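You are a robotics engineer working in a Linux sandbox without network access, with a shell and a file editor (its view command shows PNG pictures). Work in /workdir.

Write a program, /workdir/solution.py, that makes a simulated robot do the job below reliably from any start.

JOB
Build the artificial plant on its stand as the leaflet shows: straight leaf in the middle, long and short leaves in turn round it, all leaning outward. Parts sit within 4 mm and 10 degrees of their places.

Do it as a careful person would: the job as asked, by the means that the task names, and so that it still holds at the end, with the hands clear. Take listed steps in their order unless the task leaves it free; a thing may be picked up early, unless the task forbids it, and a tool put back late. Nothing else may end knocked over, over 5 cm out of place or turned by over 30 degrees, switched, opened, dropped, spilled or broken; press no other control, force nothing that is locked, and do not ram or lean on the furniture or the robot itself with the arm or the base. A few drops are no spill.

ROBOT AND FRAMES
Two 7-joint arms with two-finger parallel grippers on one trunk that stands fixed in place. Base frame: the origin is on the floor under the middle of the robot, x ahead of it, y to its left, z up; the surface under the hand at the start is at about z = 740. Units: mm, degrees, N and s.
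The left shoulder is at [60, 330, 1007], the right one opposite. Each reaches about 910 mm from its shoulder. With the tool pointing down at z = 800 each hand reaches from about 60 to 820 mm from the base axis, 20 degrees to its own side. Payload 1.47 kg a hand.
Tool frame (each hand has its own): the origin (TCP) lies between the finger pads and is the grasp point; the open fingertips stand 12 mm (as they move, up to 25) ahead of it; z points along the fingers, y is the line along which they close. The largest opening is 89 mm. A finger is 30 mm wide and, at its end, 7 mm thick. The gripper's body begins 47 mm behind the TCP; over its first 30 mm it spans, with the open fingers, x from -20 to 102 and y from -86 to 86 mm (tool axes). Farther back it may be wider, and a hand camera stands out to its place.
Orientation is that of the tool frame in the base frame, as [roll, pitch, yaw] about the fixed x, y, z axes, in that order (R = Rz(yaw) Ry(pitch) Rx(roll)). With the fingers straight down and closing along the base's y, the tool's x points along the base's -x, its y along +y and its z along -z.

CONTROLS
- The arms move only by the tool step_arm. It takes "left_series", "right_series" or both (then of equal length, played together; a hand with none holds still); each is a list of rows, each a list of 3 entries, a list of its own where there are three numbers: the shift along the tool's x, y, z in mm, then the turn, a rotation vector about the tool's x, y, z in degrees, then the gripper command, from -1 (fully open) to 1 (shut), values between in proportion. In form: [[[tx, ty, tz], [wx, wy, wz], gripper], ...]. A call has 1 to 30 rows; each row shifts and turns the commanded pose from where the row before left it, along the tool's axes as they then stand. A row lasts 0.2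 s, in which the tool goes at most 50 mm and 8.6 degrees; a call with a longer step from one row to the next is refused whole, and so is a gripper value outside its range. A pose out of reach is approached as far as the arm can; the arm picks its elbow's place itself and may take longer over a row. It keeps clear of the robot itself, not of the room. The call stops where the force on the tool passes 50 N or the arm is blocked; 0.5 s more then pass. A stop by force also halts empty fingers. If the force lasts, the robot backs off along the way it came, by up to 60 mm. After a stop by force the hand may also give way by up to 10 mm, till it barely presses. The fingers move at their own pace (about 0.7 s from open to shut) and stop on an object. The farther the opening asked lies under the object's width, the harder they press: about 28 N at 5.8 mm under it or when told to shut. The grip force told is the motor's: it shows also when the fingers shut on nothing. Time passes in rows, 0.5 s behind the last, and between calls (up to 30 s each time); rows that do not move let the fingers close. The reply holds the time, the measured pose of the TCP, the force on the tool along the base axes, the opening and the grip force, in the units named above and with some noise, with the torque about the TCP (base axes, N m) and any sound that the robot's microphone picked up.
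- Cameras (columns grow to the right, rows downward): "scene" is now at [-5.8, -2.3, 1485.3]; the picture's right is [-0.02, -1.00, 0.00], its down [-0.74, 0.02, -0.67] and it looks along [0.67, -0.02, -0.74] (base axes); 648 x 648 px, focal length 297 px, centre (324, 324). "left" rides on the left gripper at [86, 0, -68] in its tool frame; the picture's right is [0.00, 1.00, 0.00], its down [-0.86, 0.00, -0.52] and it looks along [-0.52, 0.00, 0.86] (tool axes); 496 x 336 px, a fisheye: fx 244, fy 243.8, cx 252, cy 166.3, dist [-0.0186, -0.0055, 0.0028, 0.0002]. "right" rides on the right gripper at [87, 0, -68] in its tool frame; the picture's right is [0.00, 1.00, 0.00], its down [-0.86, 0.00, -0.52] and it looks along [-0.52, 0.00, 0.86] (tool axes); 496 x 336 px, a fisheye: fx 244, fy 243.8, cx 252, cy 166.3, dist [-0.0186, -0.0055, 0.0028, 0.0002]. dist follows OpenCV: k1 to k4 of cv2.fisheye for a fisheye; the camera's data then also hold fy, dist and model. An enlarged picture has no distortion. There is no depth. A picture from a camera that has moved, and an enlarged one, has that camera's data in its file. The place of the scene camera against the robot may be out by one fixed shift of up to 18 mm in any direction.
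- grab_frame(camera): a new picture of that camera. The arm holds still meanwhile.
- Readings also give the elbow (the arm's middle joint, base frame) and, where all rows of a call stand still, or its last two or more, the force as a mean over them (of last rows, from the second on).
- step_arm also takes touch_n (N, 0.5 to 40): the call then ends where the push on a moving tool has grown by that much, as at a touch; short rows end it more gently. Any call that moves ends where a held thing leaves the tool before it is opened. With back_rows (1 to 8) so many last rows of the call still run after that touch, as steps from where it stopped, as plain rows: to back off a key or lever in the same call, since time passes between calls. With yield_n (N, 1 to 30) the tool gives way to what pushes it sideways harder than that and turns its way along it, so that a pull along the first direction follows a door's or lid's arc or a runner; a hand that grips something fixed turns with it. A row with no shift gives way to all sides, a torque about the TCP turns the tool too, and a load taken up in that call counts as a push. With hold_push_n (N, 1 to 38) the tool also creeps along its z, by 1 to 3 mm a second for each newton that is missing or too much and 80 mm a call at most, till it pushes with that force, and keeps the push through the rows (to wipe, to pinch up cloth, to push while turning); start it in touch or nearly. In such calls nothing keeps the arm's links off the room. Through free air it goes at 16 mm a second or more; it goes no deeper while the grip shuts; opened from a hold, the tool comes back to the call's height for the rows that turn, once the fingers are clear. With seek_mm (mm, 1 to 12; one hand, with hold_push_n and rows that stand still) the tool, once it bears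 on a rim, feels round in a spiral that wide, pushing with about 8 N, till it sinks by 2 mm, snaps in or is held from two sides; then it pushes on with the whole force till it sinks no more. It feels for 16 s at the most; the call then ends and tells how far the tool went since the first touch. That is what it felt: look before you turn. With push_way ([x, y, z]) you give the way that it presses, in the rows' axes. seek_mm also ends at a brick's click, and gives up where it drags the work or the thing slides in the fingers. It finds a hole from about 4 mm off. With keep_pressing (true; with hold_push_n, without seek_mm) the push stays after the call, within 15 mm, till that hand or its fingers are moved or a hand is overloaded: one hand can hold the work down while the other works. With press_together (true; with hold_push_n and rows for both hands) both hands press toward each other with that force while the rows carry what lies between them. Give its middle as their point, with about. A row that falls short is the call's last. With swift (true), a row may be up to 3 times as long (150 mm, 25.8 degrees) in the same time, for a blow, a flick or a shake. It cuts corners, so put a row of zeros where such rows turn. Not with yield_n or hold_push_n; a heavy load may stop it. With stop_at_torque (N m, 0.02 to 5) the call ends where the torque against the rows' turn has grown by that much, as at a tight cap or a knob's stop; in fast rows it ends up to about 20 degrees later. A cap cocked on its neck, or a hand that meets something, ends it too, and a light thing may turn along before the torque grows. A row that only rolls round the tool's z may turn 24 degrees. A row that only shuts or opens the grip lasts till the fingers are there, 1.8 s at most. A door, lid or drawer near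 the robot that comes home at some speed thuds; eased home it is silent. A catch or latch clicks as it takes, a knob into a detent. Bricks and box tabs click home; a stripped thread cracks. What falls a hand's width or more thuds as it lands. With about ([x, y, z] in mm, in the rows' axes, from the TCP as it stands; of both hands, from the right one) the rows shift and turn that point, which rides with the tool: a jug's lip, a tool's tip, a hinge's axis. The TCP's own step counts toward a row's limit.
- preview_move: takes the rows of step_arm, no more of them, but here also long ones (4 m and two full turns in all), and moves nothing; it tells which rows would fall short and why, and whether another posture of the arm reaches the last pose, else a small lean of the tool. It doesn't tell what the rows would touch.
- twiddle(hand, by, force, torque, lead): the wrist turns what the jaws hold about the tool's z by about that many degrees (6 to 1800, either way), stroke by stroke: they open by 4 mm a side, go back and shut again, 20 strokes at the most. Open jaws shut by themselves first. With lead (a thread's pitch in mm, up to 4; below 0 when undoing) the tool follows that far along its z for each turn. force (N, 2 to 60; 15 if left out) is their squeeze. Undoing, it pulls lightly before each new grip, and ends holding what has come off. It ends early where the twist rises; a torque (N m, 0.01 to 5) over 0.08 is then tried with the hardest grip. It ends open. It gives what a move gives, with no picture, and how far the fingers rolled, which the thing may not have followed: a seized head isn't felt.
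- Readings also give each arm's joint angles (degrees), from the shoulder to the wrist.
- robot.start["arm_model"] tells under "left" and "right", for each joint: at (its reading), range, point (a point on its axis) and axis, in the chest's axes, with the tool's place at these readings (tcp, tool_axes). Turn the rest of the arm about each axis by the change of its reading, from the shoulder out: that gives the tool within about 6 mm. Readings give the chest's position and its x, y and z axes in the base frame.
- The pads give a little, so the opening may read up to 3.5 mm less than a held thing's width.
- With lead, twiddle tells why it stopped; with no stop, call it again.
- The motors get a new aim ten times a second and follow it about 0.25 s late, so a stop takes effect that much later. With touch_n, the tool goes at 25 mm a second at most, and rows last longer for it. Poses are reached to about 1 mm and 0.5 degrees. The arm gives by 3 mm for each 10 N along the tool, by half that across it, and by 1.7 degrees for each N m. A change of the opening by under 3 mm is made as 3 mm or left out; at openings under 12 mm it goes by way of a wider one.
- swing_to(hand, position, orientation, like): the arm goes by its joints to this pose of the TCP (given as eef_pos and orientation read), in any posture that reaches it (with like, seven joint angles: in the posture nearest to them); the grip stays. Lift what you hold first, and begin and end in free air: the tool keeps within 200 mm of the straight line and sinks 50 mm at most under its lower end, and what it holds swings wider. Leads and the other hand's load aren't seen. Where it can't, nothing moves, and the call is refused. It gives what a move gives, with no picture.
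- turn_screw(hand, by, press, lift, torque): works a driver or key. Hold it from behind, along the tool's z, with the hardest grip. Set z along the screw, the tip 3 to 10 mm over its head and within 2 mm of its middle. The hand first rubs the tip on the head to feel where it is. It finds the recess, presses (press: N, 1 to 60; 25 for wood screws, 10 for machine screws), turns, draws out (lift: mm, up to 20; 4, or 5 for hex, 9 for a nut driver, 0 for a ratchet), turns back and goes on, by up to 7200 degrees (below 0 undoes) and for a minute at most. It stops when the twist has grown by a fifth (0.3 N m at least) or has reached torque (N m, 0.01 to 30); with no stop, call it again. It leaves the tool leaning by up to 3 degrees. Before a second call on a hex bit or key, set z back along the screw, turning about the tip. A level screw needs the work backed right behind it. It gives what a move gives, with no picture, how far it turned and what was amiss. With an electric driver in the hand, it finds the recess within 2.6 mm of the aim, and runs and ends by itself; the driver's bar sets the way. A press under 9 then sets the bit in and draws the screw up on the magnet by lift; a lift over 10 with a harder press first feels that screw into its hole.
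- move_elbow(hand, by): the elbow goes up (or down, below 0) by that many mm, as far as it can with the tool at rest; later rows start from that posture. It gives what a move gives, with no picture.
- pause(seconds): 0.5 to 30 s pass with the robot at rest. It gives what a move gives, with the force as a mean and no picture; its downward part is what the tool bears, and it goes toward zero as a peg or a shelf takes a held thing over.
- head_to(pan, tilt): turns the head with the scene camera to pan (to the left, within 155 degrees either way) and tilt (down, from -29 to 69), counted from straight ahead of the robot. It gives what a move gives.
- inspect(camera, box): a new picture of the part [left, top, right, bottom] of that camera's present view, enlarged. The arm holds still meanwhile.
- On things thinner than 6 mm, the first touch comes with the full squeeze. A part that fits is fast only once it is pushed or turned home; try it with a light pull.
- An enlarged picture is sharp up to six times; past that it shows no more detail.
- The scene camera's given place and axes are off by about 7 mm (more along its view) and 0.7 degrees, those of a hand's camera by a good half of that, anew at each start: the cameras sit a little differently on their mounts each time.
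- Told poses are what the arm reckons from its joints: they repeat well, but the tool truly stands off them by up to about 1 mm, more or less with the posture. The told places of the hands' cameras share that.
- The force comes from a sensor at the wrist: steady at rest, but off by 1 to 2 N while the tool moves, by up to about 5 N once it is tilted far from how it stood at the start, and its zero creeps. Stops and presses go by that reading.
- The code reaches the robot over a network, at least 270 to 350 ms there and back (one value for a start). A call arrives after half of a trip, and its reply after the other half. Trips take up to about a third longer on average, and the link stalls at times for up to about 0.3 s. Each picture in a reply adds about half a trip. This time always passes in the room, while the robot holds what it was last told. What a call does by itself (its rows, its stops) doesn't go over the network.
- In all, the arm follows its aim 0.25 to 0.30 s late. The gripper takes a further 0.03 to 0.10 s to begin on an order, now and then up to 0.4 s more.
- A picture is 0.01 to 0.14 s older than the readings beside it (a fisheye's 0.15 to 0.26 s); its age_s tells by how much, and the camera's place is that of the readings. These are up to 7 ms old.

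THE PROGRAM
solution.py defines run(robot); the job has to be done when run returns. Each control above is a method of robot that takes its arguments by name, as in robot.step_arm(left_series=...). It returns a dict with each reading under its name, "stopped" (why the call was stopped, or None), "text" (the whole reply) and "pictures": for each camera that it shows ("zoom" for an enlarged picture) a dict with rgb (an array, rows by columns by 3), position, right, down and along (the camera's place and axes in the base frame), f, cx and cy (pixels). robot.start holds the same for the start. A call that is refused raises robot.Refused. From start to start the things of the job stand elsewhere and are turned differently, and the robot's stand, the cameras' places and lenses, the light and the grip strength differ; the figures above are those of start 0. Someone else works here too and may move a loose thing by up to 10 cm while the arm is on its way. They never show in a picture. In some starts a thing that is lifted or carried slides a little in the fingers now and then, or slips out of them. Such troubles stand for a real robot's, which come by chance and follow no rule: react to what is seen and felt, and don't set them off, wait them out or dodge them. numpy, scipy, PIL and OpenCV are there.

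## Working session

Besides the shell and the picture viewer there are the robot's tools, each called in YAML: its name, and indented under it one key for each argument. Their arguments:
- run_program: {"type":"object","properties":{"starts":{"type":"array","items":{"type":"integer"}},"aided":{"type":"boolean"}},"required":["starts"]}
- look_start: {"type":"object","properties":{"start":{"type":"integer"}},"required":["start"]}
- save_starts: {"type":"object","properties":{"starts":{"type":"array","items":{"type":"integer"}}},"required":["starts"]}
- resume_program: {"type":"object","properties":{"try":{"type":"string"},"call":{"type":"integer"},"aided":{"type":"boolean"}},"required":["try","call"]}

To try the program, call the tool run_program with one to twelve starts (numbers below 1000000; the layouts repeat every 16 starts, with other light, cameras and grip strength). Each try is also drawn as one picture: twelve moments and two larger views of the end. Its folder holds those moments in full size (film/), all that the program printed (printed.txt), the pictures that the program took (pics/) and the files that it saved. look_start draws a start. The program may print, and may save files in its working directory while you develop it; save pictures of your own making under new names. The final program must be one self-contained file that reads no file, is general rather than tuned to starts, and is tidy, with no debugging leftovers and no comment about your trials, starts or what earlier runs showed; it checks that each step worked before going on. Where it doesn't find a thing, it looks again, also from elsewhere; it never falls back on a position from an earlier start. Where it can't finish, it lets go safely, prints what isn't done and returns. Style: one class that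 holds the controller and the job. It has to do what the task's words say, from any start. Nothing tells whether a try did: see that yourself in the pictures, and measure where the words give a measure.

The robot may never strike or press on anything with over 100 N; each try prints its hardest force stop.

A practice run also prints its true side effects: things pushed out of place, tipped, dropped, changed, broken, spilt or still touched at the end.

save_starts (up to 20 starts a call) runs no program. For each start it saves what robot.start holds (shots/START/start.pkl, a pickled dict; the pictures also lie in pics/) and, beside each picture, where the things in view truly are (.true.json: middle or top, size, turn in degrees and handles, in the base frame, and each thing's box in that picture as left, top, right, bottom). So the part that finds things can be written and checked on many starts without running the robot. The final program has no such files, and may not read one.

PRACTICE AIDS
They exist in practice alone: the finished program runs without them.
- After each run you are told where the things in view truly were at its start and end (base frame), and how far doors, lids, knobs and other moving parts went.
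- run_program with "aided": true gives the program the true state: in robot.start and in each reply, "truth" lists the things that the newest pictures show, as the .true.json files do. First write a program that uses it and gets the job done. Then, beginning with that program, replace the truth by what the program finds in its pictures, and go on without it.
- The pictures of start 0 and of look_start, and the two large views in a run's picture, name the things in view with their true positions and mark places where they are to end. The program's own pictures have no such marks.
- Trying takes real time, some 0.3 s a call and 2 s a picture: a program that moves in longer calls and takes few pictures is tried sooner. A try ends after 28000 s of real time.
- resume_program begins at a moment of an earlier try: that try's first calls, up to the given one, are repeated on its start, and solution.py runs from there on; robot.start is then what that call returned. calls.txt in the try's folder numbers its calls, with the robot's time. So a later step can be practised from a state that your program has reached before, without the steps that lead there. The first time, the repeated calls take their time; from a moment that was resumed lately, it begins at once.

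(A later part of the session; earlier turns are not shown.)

```bash
cd /workdir; dev/seg 031_start69 450 900 190 | grep -v "^calib\|^found\|^upright\|^leaf\|^rack\|^cand\|shot" | cut -c1-190 | head -230
```

```text
 #450 step l 14 T [351. -4.2 838.8] [ 20 7 29 132 -5 42 -58] w 19.5 F [-0.8 0.6 -4. ] stopped in row 12 (left hand): the force on the tool changed by as much as was asked; the commanded pose
above [-0.5 -0.4 0.1]
truth 451 stand [349.7 -0.6] pot [350. -2.] weight [352. -4.]
 #451 step l 1 [351.2 -4.4 839.4] [ 20 7 30 133 -5 41 -58] w 35.1 F [-1.2 0.1 -0.2] 
 #452 step l 5 [351. -4.6 899.6] [ 19 0 30 129 0 52 -62] w 35.1 F [-0.9 0.8 -1.7] off 0.47 0.14 
 #453 step l 14 [ 290.1 121.7 1125. ] [ 18 -34 24 120 -2 91 -57] w 35.1 F [-1.2 0.6 -2.3] off 0.70 0.21 
 #454 step l 18 [ 328.8 500.2 1149.8] [-18 -29 -9 113 -4 95 -27] w 35.1 F [-1.1 0.6 -1.2] off 1.23 0.10 
 #455 step r 22 [ 356.3 35.3 1013.5] [ 27 3 28 106 -9 77 33] w 21.9 F [ 0.4 0.5 -0.7] off 0.60 0.21 
 #457 step r 12 [ 373.3 -52.5 1040.7] [ 17 -14 20 119 10 73 97] w 21.9 F [ 0.2 0.2 -1.1] off 1.01 0.31 
refit weight 2 0.42 [ 1.9 -1.4 0.8] 1.20 [353.1 -4.7]
refit weight 2 0.39 [ 1.6 -1.2 0. ] 0.00 [352.8 -4.4]
 #459 step r 8 [ 427.2 -122. 970.2] [ 7 1 6 119 33 79 85] w 21.9 F [ 0.2 -0.3 -0.8] off 0.45 0.13 
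 #461 step r 12 [474.2 -36.6 963.4] [12 29 17 81 17 96 20] w 21.9 F [ 0.7 -0.1 -1. ] off 0.51 0.35 
 #463 step r 10 [381.7 37.3 963.8] [28 27 24 82 -5 98 6] w 21.9 F [ 0.6 0.3 -1.3] off 0.88 0.15 
 #464 step r 8 [305.9 107.3 985.9] [ 45 25 33 86 -30 97 -15] w 21.9 F [ 0.4 0.5 -1.2] off 0.53 0.15 
refit stand 3 0.39 [ 0.2 -0.6 0. ] 0.51 [350.2 -1.7]
refit pot 3 0.51 [-0.1 -0.3 0. ] 0.00 [351.2 -3.5]
pot offset 2.07 [ 0.9 -1.9]
== advance [disc] @ 465
 #466 step r 20 [ 526. -139. 962.3] [ 16 13 8 100 -2 74 42] w 21.9 F [ 0.5 0.7 -0.4] off 1.29 0.21 
 #468 step r 14 [439.6 -93.5 988.6] [ 22 -10 14 126 -10 57 -39] w 21.9 F [ 0.1 0.1 -0.9] off 0.47 0.36 
refit disc 2 0.53 [-0.4 0.1 0. ] 0.09 [ 482.1 -145.5]
grasp disc left 0.21 top 38 [ 0. 0. -1.] [48.4 38.7 0. 81.2 -0. 60.2 8.7]
 #470 step r 18 [ 329.3 -500. 1149.9] [ -9 -30 -15 113 -8 95 -24] w 21.9 F [ 0.1 0.7 -1.1] off 0.71 0.28 
 #471 step l 1 [ 328.9 499.8 1149.8] [-18 -29 -9 113 -4 95 -27] w 38.1 F [-1.6 0.6 -1.8] 
 #472 step l 30 [ 483.5 -144.8 852.8] [ 32 41 24 80 -18 62 19] w 38.1 F [-1.3 1.3 -1.1] off 1.56 0.38 
refit disc 1 0.79 [-0.9 0.3 0. ] 0.12 [ 481.2 -145.2]
 #474 step l 7 T [ 480.9 -145.4 827.4] [ 32 43 23 82 -18 59 19] w 38.1 F [-1.1 0.7 -1.2] off 0.74 0.20 
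 #475 step l 14 T [ 481.5 -145.2 792.6] [ 32 46 22 83 -19 55 20] w 38.1 F [-0.9 0.4 -1.2] off 0.48 0.20 
 #476 step l 1 [ 481.4 -145. 792.1] [ 32 46 22 83 -19 55 20] w 19.2 F [-0.8 0.2 -1.4] 
 #477 step l 4 [ 481.7 -144.7 837.8] [ 32 42 23 82 -17 60 18] w 19.2 F [-0.8 0.9 -2.8] off 0.67 0.22 
== stack [disc] @ 477
 #478 step l 8 [498.4 -52. 990.1] [ 29 23 19 84 -16 76 28] w 19.2 F [-1.1 0.8 -2.6] off 0.61 0.26 
truth 479 stand [349.7 -0.6] pot [350. -2.] weight [352. -4.] disc [370. 2.]
 #479 step l 6 [369.3 1.2 979.4] [ 27 -4 20 119 1 65 43] w 19.2 F [-1.3 0.9 -3. ] off 0.66 0.26 
truth 480 stand [349.7 -0.6] pot [350. -2.] weight [352. -4.] disc [351. -3.]
 #480 step l 4 [350.8 -3.1 945.6] [ 28 -4 21 125 1 59 42] w 19.2 F [-0.8 0.8 -2.2] off 0.68 0.34 
 #481 step r 19 [ 428.9 -109.6 1018.8] [ 1 2 12 111 33 88 90] w 21.9 F [ 0.6 -0.3 -1.3] off 1.09 0.09 
 #483 step r 2 [ 456.6 -129.8 1028.4] [ 0 0 11 110 31 84 90] w 21.9 F [ 0.7 -0.2 -1.2] off 0.77 0.42 
 #484 step r 22 [ 533.5 -77.1 1055. ] [ -4 42 27 58 27 112 -34] w 21.9 F [ 1.2 0.2 -1.2] off 0.73 0.35 
 #485 step r 5 [ 548.1 -106.7 1049.9] [ -8 44 28 55 27 114 -44] w 21.9 F [ 0.5 0.1 -1.4] off 0.18 0.24 
refit pot 2 0.47 [ 0.9 -0.7 0. ] 0.00 [352.1 -4.2]
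refit disc 3 0.59 [-0.6 0.6 -1.7] 0.41 [350.2 -2.7]
truth 488 stand [349.7 -0.6] pot [350. -2.] weight [352. -4.] disc [353. -4.]
 #488 step l 1 [352.3 -4.5 944.9] [ 28 -4 21 124 1 59 42] w 19.2 F [-1.1 0.6 -2.8] off 0.48 0.23 
 #489 step l 8 T [352.5 -4.3 926.3] [ 28 -2 21 126 1 56 42] w 19.2 F [-0.9 0.6 -2.6] off 0.66 0.21 
truth 490 stand [349.7 -0.6] pot [351. -3.] weight [352. -4.] disc [353. -4.]
 #490 step l 9 T [352.5 -3.7 905.1] [ 28 0 21 128 0 52 43] w 19.2 F [-2.8 1.6 -2.2] off 1.05 0.15 
 #491 step l 1 T [352.4 -4.2 904.3] [ 28 0 21 128 -1 53 44] w 19.2 F [-2.6 1.6 -2.6] off 0.75 0.65 
truth 492 stand [349.7 -0.6] pot [351. -3.] weight [353. -4.] disc [353. -4.]
 #492 step l 1 T [352.4 -4.1 905.1] [ 28 0 21 128 0 52 43] w 19.2 F [-2.7 1.9 -2.9] off 0.70 0.17 
 #493 step l 1 T [352.3 -4.1 905.1] [ 28 0 21 128 0 52 43] w 19.2 F [-2.2 2. -2.5] off 0.73 0.19 
truth 494 stand [349.7 -0.6] pot [352. -4.] weight [353. -5.] disc [353. -4.]
 #494 step l 1 T [352.9 -4.8 904.8] [ 28 0 21 128 -1 52 43] w 19.2 F [-2.6 2. -2.4] off 0.30 0.20 
 #495 step l 1 T [352.8 -4.6 904.7] [ 28 0 21 128 -1 52 43] w 19.2 F [-2.3 1.7 -2.3] off 0.25 0.20 
 #496 step l 14 T [352.8 -4.6 895.5] [ 28 0 21 129 -1 51 43] w 19.2 F [-2.2 1.1 -1.4] stopped in row 14 (left hand): the force on the tool changed by as much as was asked; the commanded pose
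above [ 0.3 0.1 -1.3]
truth 497 stand [349.7 -0.6] pot [352. -3.] weight [353. -5.] disc [352. -4.]
 #497 step l 1 [352.8 -4.6 895.5] [ 28 0 21 129 -1 51 43] w 35.7 F [-1.2 0.4 -1.8] 
 #498 step l 5 [352.1 -5.6 955.9] [ 28 -4 21 123 1 61 42] w 35.7 F [-1. 0.4 -1.5] off 0.81 0.10 
 #499 step l 26 [ 329.2 500.2 1149.5] [ -1 -31 -20 113 -11 96 -20] w 35.7 F [-0.9 0.3 -1.9] off 0.96 0.25 
 #500 step r 13 [ 365.4 29.7 1052.3] [26 4 27 97 -6 85 10] w 21.9 F [ 0.2 0.3 -1. ] off 0.40 0.31 
 #502 step r 16 [ 359.6 -34.8 1057.8] [ 18 -16 22 118 10 74 98] w 21.9 F [ 0.6 0. -0.9] off 0.62 0.30 
refit disc 2 0.88 [ 1.7 -0.5 -0.8] 1.61 [353.8 -4.7]
 #504 step r 22 [ 330.7 -499.2 1151.4] [ 6 -33 -25 113 -13 97 -17] w 21.9 F [ 0.1 0.5 -1.1] off 1.76 0.32 
 #505 step l 30 [ 435.8 102.7 1098.6] [ 32 0 -8 94 13 95 -108] w 35.7 F [-1. 0.2 -1.4] 
 #506 step l 6 [ 404.3 16.5 1080.2] [ 36 7 -3 91 18 95 -125] w 35.7 F [-1.4 0.6 -1.3] off 1.04 0.19 
 #508 step l 12 [ 313. -68.6 1024.8] [ 59 9 9 97 -20 89 -53] w 35.7 F [-1.2 0.5 -2.1] off 1.57 0.29 
 #510 step l 26 [ 416. 34.7 1074.1] [ 39 -2 -7 102 15 83 24] w 35.7 F [-1.5 0.1 -1.6] off 1.17 0.25 
 #512 step l 18 [357.1 66.2 996.5] [ 34 -26 -4 143 31 52 128] w 35.7 F [-1. 0.3 -1.5] off 0.42 0.27 
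 #514 step l 27 [ 330.3 500.1 1148.9] [ 33 -42 -38 112 -25 103 -3] w 35.7 F [-1.9 0.1 -1.2] off 1.14 0.24 
 #515 swin l 0 [ 329.8 499.5 1149.7] [-31 -28 -1 113 -1 95 -32] w 35.7 F [-1.6 0. -1.8] 
 #516 step r 30 [ 424.9 -112.1 1085. ] [ 42 -5 -17 103 12 89 -103] w 21.9 F [ 0.1 0. -1.1] 
 #517 step r 6 [ 395.8 -30.7 1062.9] [ 45 1 -13 101 18 88 -121] w 21.9 F [ 0.7 -0.1 -1.1] off 0.64 0.09 
 #519 step r 16 [ 370.5 -10.5 1005.7] [ 49 -1 -6 111 6 76 -29] w 21.9 F [ 0.4 -0.2 -1.2] off 0.62 0.42 
 #521 step r 12 [ 415.5 -72.7 1056.8] [ 45 -7 -19 111 19 79 43] w 21.9 F [ 0. 0.1 -1.1] off 0.54 0.19 
 #523 step r 14 [ 342.8 -69. 1008.9] [ 35 -30 0 144 22 52 126] w 21.9 F [-0.4 -0.3 -1.1] off 1.26 0.30 
 #525 step r 9 [ 445.7 -128.7 982.4] [ 31 5 -20 112 32 84 72] w 21.9 F [-0.2 0. -1.8] off 0.87 0.15 
 #527 step r 18 [323.7 35.1 990.1] [ 59 13 8 98 -24 93 33] w 21.9 F [-0.3 0.6 -0.9] off 0.58 0.14 
 #528 step r 4 [277.3 94.1 951.1] [ 67 19 13 99 -35 90 31] w 21.9 F [-0.6 1.2 -1. ] off 0.92 0.23 
 #530 step r 6 [ 376.4 59.3 1007.5] [ 62 21 4 86 -31 96 32] w 21.9 F [-0.2 0.9 -0.9] off 1.00 0.27 
 #531 step r 15 [501.1 -36.9 976.3] [ 26 40 -2 59 18 111 32] w 21.9 F [ 0.3 -0.1 -2.1] off 0.73 0.10 
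 #532 step r 1 [507.6 -27.9 995.4] [ 26 39 -2 58 20 110 33] w 21.9 F [ 0.5 0.1 -1.4] off 0.61 0.28 
refit stand 3 0.39 [ 0.9 -0.3 0. ] 0.18 [351.2 -2. ]
refit pot 3 0.57 [ 1.4 -0.8 0. ] 0.00 [353.4 -5. ]
pot offset 3.81 [ 2.3 -3.1]
== advance [pot] @ 533
 #534 step r 10 [ 387.2 11.7 1049.4] [ 34 5 10 97 4 86 -21] w 21.9 F [ 0.2 0. -1.4] off 0.50 0.20 
 #536 step r 17 [ 353.5 -67.9 1084.5] [ 25 -26 11 125 11 70 76] w 21.9 F [-0.3 0.2 -0.5] off 0.39 0.08 
refit disc 2 0.75 [ 1.1 -0.4 0.3] 0.22 [353.7 -5. ]
grasp disc left 0.33 top 38 [ 0. -0. -1.] [ 48.8 -4.1 0. 123.7 0. 60.1 -15.6]
 #538 step r 18 [ 330.4 -499.9 1150. ] [ 16 -35 -31 112 -17 98 -12] w 21.9 F [-0.2 0.1 -0.8] off 0.41 0.14 
 #539 swin r 0 [ 330. -500.4 1150.1] [-31 -28 -1 113 -1 95 -32] w 21.9 F [-0.2 0.3 -0.9] 
 #540 step l 1 [ 329.9 499.5 1150. ] [-31 -28 -1 113 -1 95 -32] w 38.4 F [-1.6 0.3 -1.6] 
 #541 step l 28 [354.4 -5. 956.3] [ 7 -5 41 123 4 61 -19] w 38.4 F [-1.5 0.3 -1.5] off 1.71 0.29 
 #542 swin l 0 [353.5 -5. 955. ] [ 45 -4 4 124 0 60 -16] w 38.4 F [-1.5 0.3 -1.1] 
refit disc 1 0.84 [-1.9 0.9 0. ] 0.08 [351.8 -4.1]
 #544 step l 7 T [351.2 -3.5 929.5] [ 45 -3 4 127 0 56 -16] w 38.4 F [-1.5 0.4 -1.8] off 0.71 0.39 
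 #545 step l 14 T [351.2 -3.7 894.2] [ 45 0 4 130 0 50 -15] w 38.4 F [-1.2 0.4 -1.2] off 0.99 0.39 
truth 546 stand [349.7 -0.6] pot [352. -4.] weight [353. -5.] disc [352. -4.]
 #546 step l 1 [351.3 -3.8 894. ] [ 45 0 4 130 0 50 -15] w 19.2 F [-2.4 2.1 -1.2] 
 #547 step l 5 [351. -3.7 944.4] [ 44 -4 4 125 0 58 -16] w 19.2 F [-1.3 0.3 -3.2] off 0.98 0.10 
== set_aside [disc] @ 547
truth 548 stand [349.7 -0.6] pot [352. -4.] weight [353. -5.]
 #548 step l 5 [ 405.5 41.1 1023.3] [ 40 -6 0 114 0 71 -30] w 19.2 F [-1.2 0.2 -3.2] off 0.70 0.15 
 #549 step l 8 [570.4 112.4 922.3] [ 33 19 -11 101 5 61 -32] w 19.2 F [-1.4 0.6 -3.1] off 1.23 0.28 
 #550 step l 4 [583.9 86.5 836.6] [ 31 29 -7 100 4 51 -45] w 19.2 F [-1.1 0.2 -2.5] off 0.87 0.10 
 #551 step l 1 [583.4 86.9 836.3] [ 31 29 -7 100 4 51 -45] w 19.2 F [-1.4 0.5 -2.6] off 0.45 0.15 
 #552 step l 15 T [583.2 86.6 800. ] [ 31 32 -7 101 5 47 -45] w 19.2 F [-1.2 0.3 -2.1] off 0.70 0.15 
 #553 step l 14 T [584.3 86.9 790.9] [ 30 33 -6 102 5 45 -45] w 19.2 F [-1.8 0.6 -1. ] stopped in row 14 (left hand): the force on the tool changed by as much as was asked; the commanded pos
above [ 0.7 -0.3 -1.1]
 #554 step l 1 [583.3 87.3 791.1] [ 31 33 -6 102 5 45 -45] w 35.7 F [-1.4 0.4 -1.5] 
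 #555 step l 5 [582.5 87.5 851. ] [ 31 27 -7 100 4 53 -44] w 35.7 F [-1.4 0.4 -2. ] off 0.90 0.00 
== advance [pot] @ 555
 #556 step l 22 [ 330.8 500.2 1150.1] [ 2 -31 -23 113 -12 97 -19] w 35.7 F [-1.2 0.5 -1.7] off 0.83 0.22 
 #557 step r 26 [ 390.4 26. 1034.6] [ 9 7 39 98 -1 82 -8] w 21.9 F [-0.5 0.2 -1.1] off 0.73 0.10 
 #559 step r 24 [ 401.7 -35.2 1000.4] [ 9 3 26 107 11 80 132] w 21.9 F [ 0.1 0. -0.8] off 0.30 0.10 
refit weight 2 0.40 [ 1.4 -1.7 0.6] 1.09 [354.3 -6. ]
grasp weight left 0.80 top 40 [ 0. -0. -1.] [ 48.5 -0.3 0. 129.5 0.6 50. -17.7]
 #561 step r 28 [ 330.2 -499.5 1150. ] [-11 -29 -14 113 -7 96 -24] w 21.9 F [ 0.1 0.2 -0.9] off 0.54 0.24 
 #562 step l 1 [ 330.8 500.1 1150.4] [ 2 -31 -23 112 -12 97 -19] w 39.6 F [-1.7 0.6 -1.4] 
 #563 step l 18 [ 335.4 1.5 1052.9] [ 35 -18 16 123 -2 66 -22] w 39.6 F [-1. 0.5 -1.4] off 0.98 0.32 
 #564 step l 6 [352.8 -5. 898.4] [ 34 0 15 130 1 50 -18] w 39.6 F [-1.6 0.3 -1.4] off 1.33 0.44 
refit weight 1 0.37 [-1.2 0.7 0. ] 0.01 [353.1 -5.4]
 #566 step l 7 T [352.2 -3.9 873. ] [ 34 2 15 131 0 46 -17] w 39.6 F [-1.4 0.3 -1.5] off 0.58 0.36 
 #567 step l 14 T [352.4 -4.4 839. ] [ 34 6 15 133 -2 40 -15] w 39.6 F [-1.4 0.2 0. ] off 1.02 0.25 
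 #568 step l 1 [352.3 -4.2 838.3] [ 34 6 15 134 -2 40 -15] w 19.5 F [-1.8 0.9 0.2] 
 #569 step l 10 [352.8 -4. 948.6] [ 33 -4 15 125 2 58 -19] w 19.5 F [-1.3 0.3 -5.1] off 0.74 0.21 
== set_aside [weight] @ 569
truth 570 stand [349.7 -0.6] pot [352. -4.] weight [316. -27.]
 #570 step l 3 [ 315.9 -26.7 1015.2] [ 35 -8 18 118 3 70 -6] w 19.5 F [-1.4 0.4 -4.6] off 0.32 0.43 
truth 571 stand [349.7 -0.6] pot [352. -4.]
 #571 step l 23 [664.9 407.5 844.5] [ 4 35 -13 90 9 56 13] w 19.5 F [-1.4 -0.3 -4.5] off 0.83 0.21 
 #572 step l 3 [661.4 435.1 836. ] [ 2 36 -15 90 10 56 18] w 19.5 F [-1.2 0.4 -4.7] off 0.84 0.18 
 #573 step l 1 [661.6 434.7 836.4] [ 2 36 -15 90 10 56 18] w 19.5 F [-1.3 0.4 -4.7] off 0.54 0.13 
 #574 step l 15 T [661.4 434.6 799.1] [ 2 39 -14 91 11 51 18] w 19.5 F [-1.4 0.4 -4.6] off 0.43 0.13 
 #575 step l 14 T [661.7 435.2 791.4] [ 2 40 -14 91 11 50 17] w 19.5 F [-1.2 0.4 -3.6] stopped in row 13 (left hand): the force on the tool changed by as much as was asked; the commanded pos
above [-0.2 0.9 0.2]
 #576 step l 1 [661.7 435.2 791.5] [ 2 40 -14 91 11 50 17] w 35.1 F [-1.6 0.1 -1.2] 
 #577 step l 4 [662.3 435.3 850.9] [ 2 35 -15 89 10 58 18] w 35.1 F [-1.4 -0.3 -1.7] off 0.79 0.00 
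== advance [pot] @ 577
 #578 step l 22 [ 329.9 500.4 1149.7] [ -8 -30 -16 113 -8 96 -23] w 35.1 F [-1.3 0.5 -0.3] off 0.51 0.17 
 #579 step r 18 [ 409.6 -152.8 984.6] [ 0 -14 7 133 39 72 37] w 21.9 F [-0.2 -0.4 -0.6] off 0.78 0.40 
 #581 step r 28 [334.1 103.2 968.5] [ 44 34 32 74 -30 105 -35] w 21.9 F [-0.3 0.7 -0.2] off 0.40 0.04 
 #583 step r 16 [438.6 -16.1 973.4] [17 19 17 92 12 87 15] w 21.9 F [-0.3 0.1 -1.2] off 0.61 0.34 
refit stand 3 0.35 [-0.5 -0.1 0. ] 0.10 [350.6 -2. ]
refit pot 3 0.57 [-0.7 0.2 -0.6] 1.06 [352.7 -4.8]
refit pot 3 0.53 [ 2.3 -3. 0. ] 0.00 [352.9 -5. ]
grasp pot left 0.17 top 24 [-0.1 0. -1. ] [ 46.8 12.5 0. 106. 0.8 65.4 -79.4]
 #585 step r 19 [ 330.1 -500.2 1149.5] [-13 -29 -13 113 -6 95 -25] w 21.9 F [-0.6 0.4 -1.1] off 0.55 0.00 
 #586 step l 1 [ 329.9 500.9 1149.9] [ -8 -30 -16 113 -8 96 -23] w 24.0 F [-1.5 0.1 -1.1] 
 #587 step l 23 [407.2 -44.2 935.3] [ 32 13 17 106 -3 65 -76] w 24.0 F [-1.8 0.6 -1.6] off 1.12 0.39 
refit pot 1 0.50 [-1.7 1.6 0. ] 0.14 [351.3 -3.4]
 #589 step l 7 T [404.5 -41.9 911.3] [ 31 14 17 109 -4 62 -76] w 24.0 F [-2. 0.2 -1. ] off 1.51 0.47 
 #590 step l 15 T [402.8 -40.4 875.4] [ 31 16 17 112 -4 56 -76] w 24.0 F [-1.2 0.3 -0.9] off 0.55 0.26 
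truth 591 stand [349.7 -0.6] pot [354. -4.]
 #591 step l 1 [402.9 -40.4 875.7] [ 31 16 17 112 -4 57 -76] w 6.3 F [-1.3 0.1 -0.3] 
 #592 step l 4 [402.6 -39.7 920.1] [ 31 12 17 110 -3 62 -76] w 6.3 F [-1.5 0. -5.1] off 1.07 0.43 
== stack [pot] @ 592
truth 593 stand [349.7 -0.6] pot [374. 13.]
 #593 step l 3 [418.5 -29. 950.7] [ 29 12 17 104 -4 69 -84] w 6.3 F [-1.5 0.2 -5.1] off 0.50 0.30 
truth 594 stand [349.7 -0.6] pot [353. -3.]
 #594 step l 4 [390.5 -51.2 921.1] [ 31 13 20 109 -4 64 -88] w 6.3 F [-1.4 0.3 -5.2] off 0.50 0.29 
 #595 step r 1 [ 350.5 -498.1 1153.9] [-13 -24 -13 109 -3 96 -22] w 21.9 F [-0.9 0.6 -0.7] off 0.89 0.34 
 #596 step r 20 [504.8 -88.3 924.7] [ 5 35 7 85 34 97 -46] w 21.9 F [ 0.4 -0.3 -1.1] off 1.67 0.20 
 #597 step r 2 [497.3 -88.2 946.4] [ 5 33 7 84 34 100 -44] w 21.9 F [-0.1 -0.3 -1.1] off 0.45 0.31 
 #599 step r 6 [ 524.5 -170.1 848. ] [ 2 35 2 94 31 86 -51] w 21.9 F [-0.1 0. -0.8] off 0.82 0.22 
 #600 step r 10 [ 384.4 -195.8 927.5] [-13 -6 -1 148 63 80 -90] w 21.9 F [-0.6 -0.3 -0.4] off 0.37 0.10 
refit stand 2 0.43 [-0.8 0.9 0. ] 0.00 [349.9 -1.1]
refit pot 3 0.59 [ 2.2 -1.3 -1.7] 1.17 [352.7 -3.9]
truth 603 stand [349.7 -0.6] pot [351. -1.]
 #603 step l 1 [389.6 -50. 919.9] [ 31 14 20 108 -5 65 -87] w 6.3 F [-1.4 0. -5.3] off 0.30 0.45 
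truth 604 stand [349.7 -0.6] pot [351. -2.]
 #604 step l 6 T [389.7 -50.2 906.5] [ 31 15 20 109 -5 63 -87] w 6.3 F [-1.3 0.1 -4.8] off 0.45 0.20 
truth 605 stand [349.7 -0.6] pot [351. -1.]
 #605 step l 1 T [389.5 -49.3 906.4] [ 31 14 19 109 -5 63 -87] w 6.3 F [-1.7 0.3 -4.9] off 0.48 0.23 
truth 606 stand [349.7 -0.6] pot [350. -2.]
 #606 step l 1 T [388.7 -50.5 906.4] [ 31 14 20 109 -5 63 -87] w 6.3 F [-1.6 0.3 -5.1] off 0.67 0.28 
truth 607 stand [349.7 -0.6] pot [351. -1.]
 #607 step l 1 T [389.8 -49.3 906.4] [ 31 14 19 109 -5 63 -87] w 6.3 F [-1.6 0.1 -5.1] off 0.51 0.21 
truth 608 stand [349.7 -0.6] pot [350. -1.]
 #608 step l 1 T [389.1 -49.9 905.9] [ 31 15 20 109 -5 63 -87] w 6.3 F [-1.3 -0.1 -4.7] off 0.52 0.22 
 #609 step l 1 T [389.1 -50. 907. ] [ 31 15 20 109 -5 63 -87] w 6.3 F [-1.2 0.2 -4.6] off 0.70 0.28 
 #610 step l 1 T [388.2 -50.4 906.2] [ 31 14 20 109 -5 63 -88] w 6.3 F [-1.8 0.8 -4.6] off 0.78 0.16 
truth 611 stand [349.7 -0.6] pot [351. -2.]
 #611 step l 1 T [389.2 -50.1 906.3] [ 31 15 20 109 -6 63 -87] w 6.3 F [-1.5 -0.4 -4.8] off 0.40 0.30 
 #612 step l 9 T [389.7 -50.1 884. ] [ 31 16 19 110 -6 60 -87] w 6.3 F [-1.5 0. -4.6] off 0.46 0.28 
 #613 step l 14 T [389.6 -50.5 875.2] [ 31 17 19 111 -6 59 -87] w 6.3 F [-0.8 -0.1 -3.2] stopped in row 14 (left hand): the force on the tool changed by as much as was asked; the commanded p
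above [ 0.2 -0.4 -1. ]
 #614 step l 1 [389.8 -49.6 875.3] [ 31 17 19 111 -6 59 -87] w 21.9 F [-0.9 0.1 -0.9] 
 #615 step l 5 [393.3 -54. 934.5] [ 31 14 20 105 -5 68 -88] w 21.9 F [-1.7 0.1 -1. ] off 0.65 0.10 
 #616 step l 23 [ 328.2 500.3 1149.7] [-12 -30 -14 113 -7 96 -25] w 21.9 F [-1.6 0.2 -0.5] off 1.85 0.14 
 #617 step r 10 [483.4 -76.6 934. ] [ 6 31 9 89 32 95 -35] w 21.9 F [ 0.7 -0.1 -1.3] off 1.07 0.18 
 #619 step r 2 [454.8 -59.8 978.8] [ 8 26 11 89 31 100 -36] w 21.9 F [ 0.6 -0.1 -1. ] off 0.81 0.25 
 #620 step r 20 [ 348.1 90.1 1000. ] [ 47 31 24 72 -26 107 -54] w 21.9 F [ 0. 1. -0.6] off 0.53 0.31 
 #621 step r 5 [329.5 107.2 960.9] [ 51 35 24 72 -27 105 -47] w 21.9 F [-0.2 0.6 -1. ] off 0.83 0.15 
 #623 step r 14 [408.9 78.7 971.4] [ 44 42 11 55 -8 111 7] w 21.9 F [-0.1 0.5 -1.1] off 0.70 0.31 
refit stand 3 0.36 [ 0.6 -0.2 0. ] 0.16 [350.5 -1.3]
refit pot 3 0.52 [ 1.5 -1.1 -0.1] 1.58 [351.3 -2.2]
refit pot 3 0.52 [ 0.9 -1. 0. ] 0.00 [351.4 -2.3]
== advance [weight] @ 624
 #625 step r 26 [ 330.6 -500.5 1148.7] [ -3 -31 -19 113 -10 96 -21] w 21.9 F [-0.4 0.4 -0.8] off 1.52 0.20 
 #626 step l 19 [648. 333.7 967.5] [ 3 19 8 98 -36 63 38] w 21.9 F [-1.5 0.2 -1.2] off 1.31 0.47 
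 #628 step l 20 [665.1 474. 955.6] [-13 36 -4 68 8 81 96] w 21.9 F [-2. 0.3 -0.8] off 0.56 0.09 
refit weight 2 0.33 [ 0.2 -0.2 0. ] 3.93 [662.1 435.7]
grasp weight left 0.18 top 40 [-0. 0. -1.] [-9.9 33.9 0. 89.4 -0.1 56.9 5. ]
 #630 step l 1 [665. 473.9 955.6] [-13 36 -4 68 8 81 96] w 39.9 F [-2. 0.2 -0.9] 
 #631 step l 12 [678.4 407.1 910.3] [-13 33 8 82 -5 66 32] w 39.9 F [-1.5 -0.1 -0.9] off 0.62 0.45 
 #632 step l 5 [661.9 435.9 852.1] [-20 34 12 89 -8 58 10] w 39.9 F [-1.2 0. -1. ] off 0.95 0.24 
refit weight 1 0.30 [0.8 0.4 0. ] 0.01 [662.9 436.1]
 #634 step l 7 T [661.7 436. 826.7] [-20 36 12 90 -9 55 10] w 39.9 F [-1.8 0.4 -1.2] off 1.42 0.33 
 #635 step l 15 T [662.1 435.9 792. ] [-19 39 11 92 -9 50 10] w 39.9 F [-1.5 0.6 -0.6] off 1.14 0.29 
 #636 step l 1 [662.3 435.5 792.4] [-19 39 11 92 -10 50 11] w 19.5 F [-1.8 -1.1 -0.3] 
 #637 step l 4 [661.8 435.6 836.5] [-19 35 12 90 -8 55 10] w 19.5 F [-2.1 0.3 -4.9] off 1.28 0.23 
== stack [weight] @ 637
 #638 step l 2 [663.4 445.9 843.8] [-19 35 10 89 -7 56 16] w 19.5 F [-1.8 0.1 -4.4] off 0.99 0.25 
truth 639 stand [349.7 -0.6] pot [351. -2.] weight [357. -1.]
 #639 step l 24 [ 356.4 -1.7 1009.2] [ 18 -7 28 116 3 70 74] w 19.5 F [-1.6 0.1 -4. ] off 0.81 0.23 
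truth 640 stand [349.7 -0.6] pot [351. -2.] weight [352. -3.]
 #640 step l 6 [351.3 -3.5 948.7] [ 19 -4 29 124 2 59 71] w 19.5 F [-1.8 0.2 -4.3] off 0.82 0.16 
 #641 step r 20 [ 499.1 -67.4 1031.8] [ 15 29 0 73 32 108 -18] w 21.9 F [ 0.2 0. -0.9] off 0.24 0.12 
 #643 step r 21 [ 435. -113. 1023.7] [ 23 5 -12 106 34 93 106] w 21.9 F [ 0. -0.7 -0.7] off 0.31 0.17 
refit pot 2 0.39 [ 0.5 -0.6 0. ] 0.00 [351.8 -2.9]
refit weight 3 0.40 [-1.1 -0.3 -1.3] 0.00 [350.7 -2.9]
truth 646 stand [349.7 -0.6] pot [351. -2.] weight [353. -3.]
 #646 step l 1 [352.4 -3. 948.5] [ 19 -4 29 124 2 60 71] w 19.5 F [-1.7 0. -4.1] off 0.34 0.11 
truth 647 stand [349.7 -0.6] pot [351. -2.] weight [353. -2.]
 #647 step l 30 T [352.8 -2.6 873.5] [ 20 3 29 131 -2 47 74] w 19.5 F [-1.4 -0.1 -4.2] 
 #648 step l 2 T [352.8 -2.5 868.1] [ 20 3 29 131 -2 46 74] w 19.5 F [-1.5 0. -4.1] off 1.97 0.11 
truth 649 stand [349.7 -0.6] pot [351. -2.] weight [353. -3.]
```

```bash
cd /workdir; dev/seg 031_start69 649 900 150 | grep -v "^calib\|^found\|^upright\|^leaf\|^rack\|^cand\|shot\|step r" | cut -c1-150 | head -150
```

```text
 #649 step l 1 T [352.9 -2.8 869.4] [ 20 3 29 131 -2 46 74] w 19.5 F [-1.6 -0.2 -4.2] off 0.87 0.11 
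 #650 step l 1 T [352.8 -2.8 869.3] [ 20 3 29 131 -2 46 74] w 19.5 F [-1.5 -0.2 -4.2] off 0.86 0.28 
 #651 step l 1 T [352.8 -2.8 869.3] [ 20 3 29 131 -2 46 74] w 19.5 F [-1.6 -0.3 -4.2] off 0.87 0.19 
truth 652 stand [349.7 -0.6] pot [351. -2.] weight [353. -4.]
 #652 step l 1 T [353.1 -4.1 869.2] [ 20 3 29 131 -3 46 75] w 19.5 F [-1.5 0.1 -4.6] off 1.32 0.12 
 #653 step l 1 T [353.1 -4. 869.3] [ 20 3 29 131 -2 46 74] w 19.5 F [-1.5 0.1 -4.5] off 1.21 0.29 
truth 654 stand [349.7 -0.6] pot [351. -2.] weight [352. -3.]
 #654 step l 1 T [351.8 -3.1 870.1] [ 20 3 30 131 -3 46 76] w 19.5 F [-1.4 0. -4.8] off 0.60 0.64 
truth 655 stand [349.7 -0.6] pot [351. -2.] weight [353. -3.]
 #655 step l 1 T [352.4 -3.2 870.1] [ 20 3 29 131 -2 46 75] w 19.5 F [-2. -0.3 -4.5] off 0.27 0.14 
 #656 step l 9 T [352.3 -3.5 847. ] [ 20 6 29 132 -4 43 76] w 19.5 F [-1.4 -0.1 -4.5] off 0.88 0.11 
 #657 step l 1 T [352.3 -3.6 847.2] [ 20 6 29 132 -4 43 76] w 19.5 F [-1.5 -0.1 -4.4] off 0.73 0.11 
 #658 step l 1 T [352.1 -3.5 848.1] [ 20 6 29 132 -4 43 76] w 19.5 F [-1.5 0. -4.3] off 0.41 0.14 
 #659 step l 1 T [352.1 -3.5 848. ] [ 20 6 29 132 -4 43 76] w 19.5 F [-1.5 -0.1 -4.4] off 0.36 0.10 
 #660 step l 1 T [352.1 -3.5 848. ] [ 20 6 29 132 -4 43 76] w 19.5 F [-1.5 0. -4.3] off 0.36 0.35 
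 #661 step l 1 T [352.1 -3.5 848. ] [ 20 6 29 132 -4 43 76] w 19.5 F [-1.4 -0.1 -4.3] off 0.36 0.14 
truth 662 stand [349.7 -0.6] pot [351. -2.] weight [354. -2.]
 #662 step l 1 T [352.8 -2.6 848. ] [ 20 6 29 132 -6 43 77] w 19.5 F [-1.7 -0.4 -4.1] off 0.83 0.62 
truth 663 stand [349.7 -0.6] pot [351. -2.] weight [353. -2.]
 #663 step l 1 T [352.7 -2.5 847.9] [ 20 6 29 132 -4 43 76] w 19.5 F [-1.4 -0.2 -4.3] off 0.85 0.39 
truth 664 stand [349.7 -0.6] pot [351. -2.] weight [353. -3.]
 #664 step l 1 T [352.5 -3.6 848. ] [ 20 6 29 132 -4 43 76] w 19.5 F [-2. 0.1 -4. ] off 0.41 0.11 
truth 665 stand [349.7 -0.6] pot [351. -2.] weight [352. -3.]
 #665 step l 14 T [352. -3. 839.8] [ 20 7 29 133 -5 42 77] w 19.5 F [-1.7 -0.3 -3.7] stopped in row 11 (left hand): the force on the tool changed by a
above [-0.5 0.2 -0.1]
 #666 step l 1 [352.1 -3.5 839.6] [ 20 7 29 133 -6 41 78] w 35.1 F [-1.5 0.1 -0.8] 
 #667 step l 4 [350.9 -3.4 900. ] [ 20 -1 29 129 0 51 74] w 35.1 F [-1.3 0.1 -1. ] off 0.76 0.00 
 #668 step l 2 [373.9 44.4 943.4] [ 18 -8 27 129 -4 58 73] w 35.1 F [-1.4 -0.3 -1.1] off 0.28 0.27 
 #669 step l 18 [ 328.6 499.2 1150.6] [ -3 -31 -20 113 -10 96 -21] w 35.1 F [-1. -0.1 -1. ] off 1.72 0.24 
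refit weight 2 0.45 [ 1.9 -1.4 0.3] 2.52 [353.7 -4.3]
refit weight 2 0.38 [ 1.6 -0.9 0. ] 0.00 [353.4 -3.8]
refit stand 3 0.37 [-0.1 -0.7 0. ] 0.27 [350.4 -2. ]
refit pot 3 0.47 [ 0.3 -0. 0. ] 0.00 [352.1 -2.9]
pot offset 1.95 [ 1.7 -1. ]
== advance [disc] @ 681
 #683 swin r 0 [ 329.8 -500.5 1150.2] [-31 -28 -1 113 0 95 -32] w 21.9 F [-0.7 -0.2 -0.5] 
 #684 step l 16 [596.3 178.7 946.2] [ 14 14 -8 107 35 59 -34] w 35.1 F [-1.5 -0.3 -0.9] off 0.78 0.09 
 #686 step l 9 [572.5 26.9 972.2] [ 42 25 -8 85 -13 71 6] w 35.1 F [-1.3 0.5 -1.2] off 0.43 0.42 
refit disc 2 0.85 [-0.9 -0.7 0. ] 0.29 [584.8 86.4]
grasp disc left 0.21 top 38 [-0. 0. -1.] [ 24.9 27.6 0. 99.1 -0.1 53.4 -12.2]
 #688 step l 1 [572.8 27.6 973.2] [ 42 25 -8 85 -13 71 6] w 38.4 F [-1.4 0.5 -1.1] 
 #689 step l 5 [584.6 85.7 854.1] [ 30 28 -6 99 3 54 -14] w 38.4 F [-1.8 -0.7 -0.8] off 1.21 0.31 
refit disc 1 0.70 [ 0.1 -0.9 0. ] 0.05 [585. 85.5]
 #691 step l 7 T [585.4 85.9 827.9] [ 30 30 -6 100 4 50 -14] w 38.4 F [-1.6 -0.1 -0.6] off 0.67 0.23 
 #692 step l 14 T [585.3 85.8 793. ] [ 30 33 -6 101 4 46 -15] w 38.4 F [-1.6 -0.1 -0.7] off 0.50 0.23 
 #693 step l 1 [585.3 85.9 793.1] [ 30 33 -6 101 4 46 -15] w 20.1 F [-1.4 -0.1 -0.7] 
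 #694 step l 4 [586. 85.9 838.9] [ 30 29 -6 100 3 52 -14] w 20.1 F [-1.6 -0.1 -2.2] off 1.38 0.23 
== stack [disc] @ 694
 #695 step l 10 [ 457.7 62.3 1036.5] [ 33 0 0 105 2 75 -19] w 20.1 F [-1.7 0.1 -2.3] off 1.48 0.16 
truth 696 stand [349.7 -0.6] pot [351. -2.] weight [352. -3.] disc [352. -2.]
 #696 step l 6 [351.9 -3. 946. ] [ 40 -4 9 125 1 59 12] w 20.1 F [-1.6 0. -2.6] off 0.73 0.35 
refit pot 2 0.49 [ 0. -0.2 0. ] 0.00 [352.1 -3.2]
refit disc 3 0.56 [-0.4 1.1 -1.3] 0.38 [351.7 -1.9]
truth 704 stand [349.7 -0.6] pot [351. -2.] weight [352. -3.] disc [352. -3.]
 #704 step l 1 [352.5 -3.6 946.3] [ 40 -3 9 124 0 60 13] w 20.1 F [-1.5 0. -1.6] off 0.61 0.20 
 #705 step l 8 T [352.6 -3.5 927.4] [ 40 -2 9 126 0 56 13] w 20.1 F [-1.6 -0.3 -2. ] off 0.54 0.20 
 #706 step l 1 T [352.5 -3.5 927. ] [ 40 -2 9 126 0 56 13] w 20.1 F [-1.6 -0.2 -2. ] off 0.65 0.20 
truth 707 stand [349.7 -0.6] pot [351. -2.] weight [352. -3.] disc [353. -3.]
 #707 step l 1 T [353.7 -3.5 926.9] [ 40 -2 9 126 0 57 13] w 20.1 F [-1.6 -0.1 -1.8] off 0.97 0.34 
truth 708 stand [349.7 -0.6] pot [351. -2.] weight [352. -3.] disc [352. -3.]
 #708 step l 1 T [352.5 -3.6 927. ] [ 40 -2 9 126 0 57 12] w 20.1 F [-1.7 0.3 -1.9] off 0.58 0.14 
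truth 709 stand [349.7 -0.6] pot [351. -2.] weight [352. -3.] disc [352. -4.]
 #709 step l 1 T [352.8 -4.6 927.5] [ 40 -2 9 126 0 57 13] w 20.1 F [-2. 0.3 -1.5] off 0.73 0.25 
truth 710 stand [349.7 -0.6] pot [351. -2.] weight [352. -3.] disc [352. -2.]
 #710 step l 1 T [352.7 -3.2 927. ] [ 40 -2 9 126 0 57 14] w 20.1 F [-1.8 0.2 -1.8] off 0.79 0.15 
truth 711 stand [349.7 -0.6] pot [351. -2.] weight [352. -3.] disc [352. -4.]
 #711 step l 1 T [352.7 -4.6 927.7] [ 40 -2 9 126 0 57 12] w 20.1 F [-1.8 0.2 -2. ] off 0.82 0.13 
truth 712 stand [349.7 -0.6] pot [351. -2.] weight [352. -3.] disc [352. -2.]
 #712 step l 1 T [352.9 -3.2 927.2] [ 40 -2 9 126 0 57 14] w 20.1 F [-1.6 0.1 -2.1] off 0.72 0.20 
truth 713 stand [349.7 -0.6] pot [351. -2.] weight [352. -3.] disc [352. -3.]
 #713 step l 1 T [352.8 -4.1 927.2] [ 40 -2 9 126 0 57 12] w 20.1 F [-1.7 0. -1.7] off 0.21 0.31 
truth 714 stand [349.7 -0.6] pot [351. -2.] weight [353. -3.] disc [352. -3.]
 #714 step l 9 T [352.6 -3.5 906.3] [ 40 0 9 128 0 53 13] w 20.1 F [-3.1 0.9 -1.2] off 1.16 0.19 
 #715 step l 1 T [352.6 -3.6 906.3] [ 40 0 9 128 0 53 13] w 20.1 F [-2.9 1.2 -1.3] off 1.13 0.27 
truth 716 stand [349.7 -0.6] pot [352. -2.] weight [353. -3.] disc [352. -3.]
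 #716 step l 1 T [352.6 -3.6 904.7] [ 40 0 9 128 0 53 13] w 20.1 F [-3.4 1.5 -1.8] off 0.72 0.27 
truth 717 stand [349.7 -0.6] pot [352. -2.] weight [354. -3.] disc [353. -3.]
 #717 step l 1 T [353. -3.8 905.8] [ 40 0 9 128 0 53 13] w 20.1 F [-2.9 1. -1.7] off 0.56 0.44 
 #718 step l 1 T [353. -3.8 905.5] [ 40 0 9 128 0 52 13] w 20.1 F [-2. 0.4 -1.8] off 0.28 0.37 
truth 719 stand [349.7 -0.6] pot [352. -2.] weight [354. -3.] disc [352. -3.]
 #719 step l 1 T [353. -4.2 904.5] [ 40 0 9 128 0 53 14] w 20.1 F [-1.5 0.8 -2.4] off 0.82 0.25 
truth 720 stand [349.7 -0.6] pot [352. -2.] weight [354. -3.] disc [353. -3.]
 #720 step l 14 T [353.2 -3.6 896.2] [ 40 1 9 128 0 51 14] w 20.1 F [-1.9 0.8 -0.4] stopped in row 13 (left hand): the force on the tool changed by as
above [ 0.3 0.3 -1.1]
 #721 step l 1 [353.2 -3.6 896.2] [ 40 1 9 128 0 51 14] w 36.3 F [-1.7 0.4 -0.6] 
 #722 step l 5 [353.5 -4.1 956.9] [ 39 -4 9 123 1 61 13] w 36.3 F [-1. 0.3 -1. ] off 0.71 0.00 
 #723 step l 2 [361. 48.6 982.7] [ 37 -12 6 127 1 64 8] w 36.3 F [-1.5 0.1 -1. ] off 0.71 0.31 
 #724 step l 24 [ 330.1 499.6 1150. ] [ 8 -33 -26 112 -14 97 -16] w 36.3 F [-1.2 0.3 -1.1] off 0.41 0.22 
refit disc 2 0.88 [ 1.8 -1.2 -1.4] 0.63 [353.9 -4.4]
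 #730 step l 30 [ 447.2 124.6 1058.8] [ 39 2 -18 99 13 91 -105] w 36.3 F [-1.3 0.5 -0.9] 
 #731 step l 8 [ 413.7 18.6 1018.6] [ 47 11 -17 96 22 90 -130] w 36.3 F [-1.5 -0.2 -1.2] off 0.83 0.26 
 #733 step l 15 [ 335.3 -17.3 1011.8] [ 62 -6 -5 116 -11 72 -42] w 36.3 F [-1.7 0.5 -0.7] off 1.08 0.34 
 #735 step l 17 [ 383.1 -43.6 1009.9] [ 60 22 -14 80 3 99 56] w 36.3 F [-1.5 0.5 -0.5] off 0.42 0.27 
 #737 step l 19 [ 378.4 73.9 1036.7] [ 52 -16 -22 124 18 71 144] w 36.3 F [-1.9 0.2 -0.6] off 0.34 0.29 
 #739 step l 30 [ 329.8 500.3 1149.6] [ 50 -53 -42 110 -34 110 8] w 36.3 F [-1. 0.7 -0.6] off 0.54 0.37 
 #740 swin l 0 [ 330.3 500.3 1149.6] [-31 -28 -1 113 -1 95 -32] w 36.3 F [-1.5 0.5 -0.7] 
refit stand 3 0.38 [0.2 0.2 0. ] 0.42 [350.6 -1.8]
refit pot 3 0.46 [ 1.5 -0.5 0. ] 0.00 [353.6 -3.7]
pot offset 3.62 [ 3.1 -1.9]
== advance [pot] @ 756
refit disc 2 0.89 [ 0.8 -0.4 0.1] 0.19 [353.9 -4. ]
grasp disc left 0.33 top 38 [ 0. -0. -1.] [ 48.7 -4.2 0. 123.7 -0.1 60.1 -16.3]
 #762 step l 1 [ 330.2 499.9 1150.1] [-31 -28 -1 113 -1 95 -31] w 36.3 F [-1.5 0. -0.9] 
 #763 step l 28 [352.7 -4.5 956.5] [ 7 -5 41 123 4 61 -19] w 36.3 F [-1. 0.4 -1.2] off 1.77 0.31 
 #764 swin l 0 [353.7 -3.7 955.7] [ 46 -4 3 124 0 60 -17] w 36.3 F [-1.2 0.3 -0.8] 
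refit disc 1 0.85 [-1.7 0.9 0. ] 0.02 [352.2 -3.1]
 #766 step l 7 T [351.4 -3.3 929.5] [ 46 -3 3 127 0 56 -16] w 36.3 F [-1.1 0.3 -0.8] off 0.85 0.24 
 #767 step l 14 T [352. -2.8 894.5] [ 45 0 4 130 0 50 -16] w 36.3 F [-1.5 0.4 -1.1] off 0.63 0.24 
truth 768 stand [349.7 -0.6] pot [352. -2.] weight [354. -3.] disc [352. -3.]
 #768 step l 1 [352. -2.7 894.5] [ 45 0 4 130 0 50 -16] w 19.2 F [-1.2 0.8 -1.1] 
 #769 step l 5 [351.8 -3. 945.1] [ 45 -4 4 125 0 59 -16] w 19.2 F [-1.6 0.2 -2.4] off 0.25 0.27 
== set_aside [disc] @ 769
truth 770 stand [349.7 -0.6] pot [352. -2.] weight [354. -3.]
 #770 step l 6 [ 414.9 39.6 1029.1] [ 40 -4 -1 111 0 73 -33] w 19.2 F [-1.5 0.6 -2.1] off 1.09 0.07 
 #771 step l 10 [562.6 207.7 837.9] [ 28 19 -15 116 7 46 -31] w 19.2 F [-1.6 0.3 -1.9] off 0.68 0.12 
 #772 step l 1 [562.2 207.6 838. ] [ 28 19 -16 116 6 46 -31] w 19.2 F [-1.1 0.5 -1.9] off 0.70 0.26 
 #773 step l 16 T [562.4 207.1 800.7] [ 28 23 -14 117 8 41 -32] w 19.2 F [-1.3 0.6 -1.9] off 0.54 0.34 
 #774 step l 14 T [562.9 207.5 791.4] [ 27 24 -14 117 8 40 -32] w 19.2 F [-1.6 0.4 -0.1] stopped in row 14 (left hand): the force on the tool changed 
above [ 0.1 0.3 -1. ]
 #775 step l 1 [563. 207.4 791.4] [ 27 24 -14 117 8 40 -32] w 35.7 F [-1.3 0.4 -0.5] 
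 #776 step l 5 [562.2 207.3 851.6] [ 28 18 -15 115 6 48 -30] w 35.7 F [-1.8 0.2 -1. ] off 0.96 0.10 
== advance [pot] @ 776
 #777 step l 22 [ 329.4 499.6 1149.8] [ 5 -32 -24 113 -13 97 -17] w 35.7 F [-1.2 0.4 -1.4] off 0.75 0.22 
refit weight 2 0.46 [ 1. -0.9 0.2] 1.92 [354.4 -4.7]
grasp weight left 0.79 top 40 [-0. -0. -1.] [ 48.6 0.5 0. 128.5 0.1 51. -4.4]
 #783 step l 1 [ 329.7 499.9 1150.3] [ 5 -32 -24 113 -13 97 -18] w 39.6 F [-1.2 -0.1 -1.2] 
 #784 step l 20 [ 369.4 25.3 1110.5] [ 31 -19 9 116 10 70 -4] w 39.6 F [-1. 0.3 -0.6] off 0.15 0.34 
 #785 step l 8 [354.9 -5. 897. ] [ 33 1 16 128 0 51 -4] w 39.6 F [-1.1 -0.1 -0.7] off 0.84 0.17 
refit weight 1 0.42 [-0.9 1. 0. ] 0.01 [353.5 -3.7]
 #787 step l 7 T [353.7 -3.5 872.9] [ 33 3 16 131 -1 47 -4] w 39.6 F [-1.1 -0.2 -0.9] off 0.29 0.14 
 #788 step l 15 T [354.1 -3.9 838.8] [ 33 7 16 132 -3 41 -2] w 39.6 F [-1.8 -0.3 0.9] off 1.25 0.30 
 #789 step l 1 [353.7 -3.5 838.4] [ 33 7 16 132 -3 41 -2] w 20.1 F [-1.7 -1. -0.9] 
 #790 step l 10 [353.7 -3.4 948. ] [ 33 -4 16 124 1 59 -5] w 19.5 F [-1.3 0.3 -3.8] off 0.44 0.20 
== set_aside [weight] @ 790
truth 791 stand [349.7 -0.6] pot [352. -2.]
 #791 step l 4 [416.5 39.5 991.9] [ 28 -3 11 116 1 67 -8] w 19.5 F [-1.5 -0.1 -4.1] off 0.46 0.17 
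 #792 step l 20 [642.7 527.2 864.7] [ -2 36 -21 87 14 60 38] w 19.5 F [-1.4 -0.1 -4.4] off 1.24 0.50 
 #793 step l 4 [644. 561.1 836.8] [ -5 40 -22 84 16 59 39] w 19.5 F [-1.1 -0.2 -4.2] off 0.25 0.20 
 #794 step l 1 [644. 560.6 836.4] [ -5 40 -22 84 16 59 39] w 19.5 F [-1.2 0.1 -4.5] off 0.60 0.14 
 #795 step l 15 T [643.6 560.9 798.6] [ -6 43 -21 86 17 54 38] w 19.5 F [-1.1 -0.1 -3.9] off 1.14 0.14 
 #796 step l 14 T [644. 560.8 792. ] [ -6 44 -20 86 17 54 38] w 19.5 F [-0.8 0. -2.7] stopped in row 12 (left hand): the force on the tool changed by 
above [ 0.3 -0.1 0.3]
 #797 step l 1 [644.1 560.8 792.1] [ -6 44 -20 86 17 54 38] w 35.1 F [-1.1 -0.3 -0.9] 
 #798 step l 5 [644.1 560.4 851.9] [ -5 39 -22 83 16 60 40] w 35.1 F [-1.3 0.1 -1.1] off 0.43 0.00 
== advance [pot] @ 798
 #799 step l 23 [ 331.1 499.1 1151.2] [ -8 -29 -16 112 -8 96 -23] w 35.1 F [-1.2 -0.1 -0.6] off 1.86 0.28 
refit stand 3 0.38 [0.1 0.1 0. ] 0.27 [350.7 -1.7]
refit pot 3 0.53 [-0.4 0.4 -0.6] 0.29 [353.3 -3.3]
refit pot 3 0.49 [ 2.9 -1.7 0. ] 0.00 [353.6 -3.4]
grasp pot left 0.17 top 24 [-0.1 0. -1. ] [ 46.6 12.4 0. 106.2 0.8 65.4 -79.6]
```

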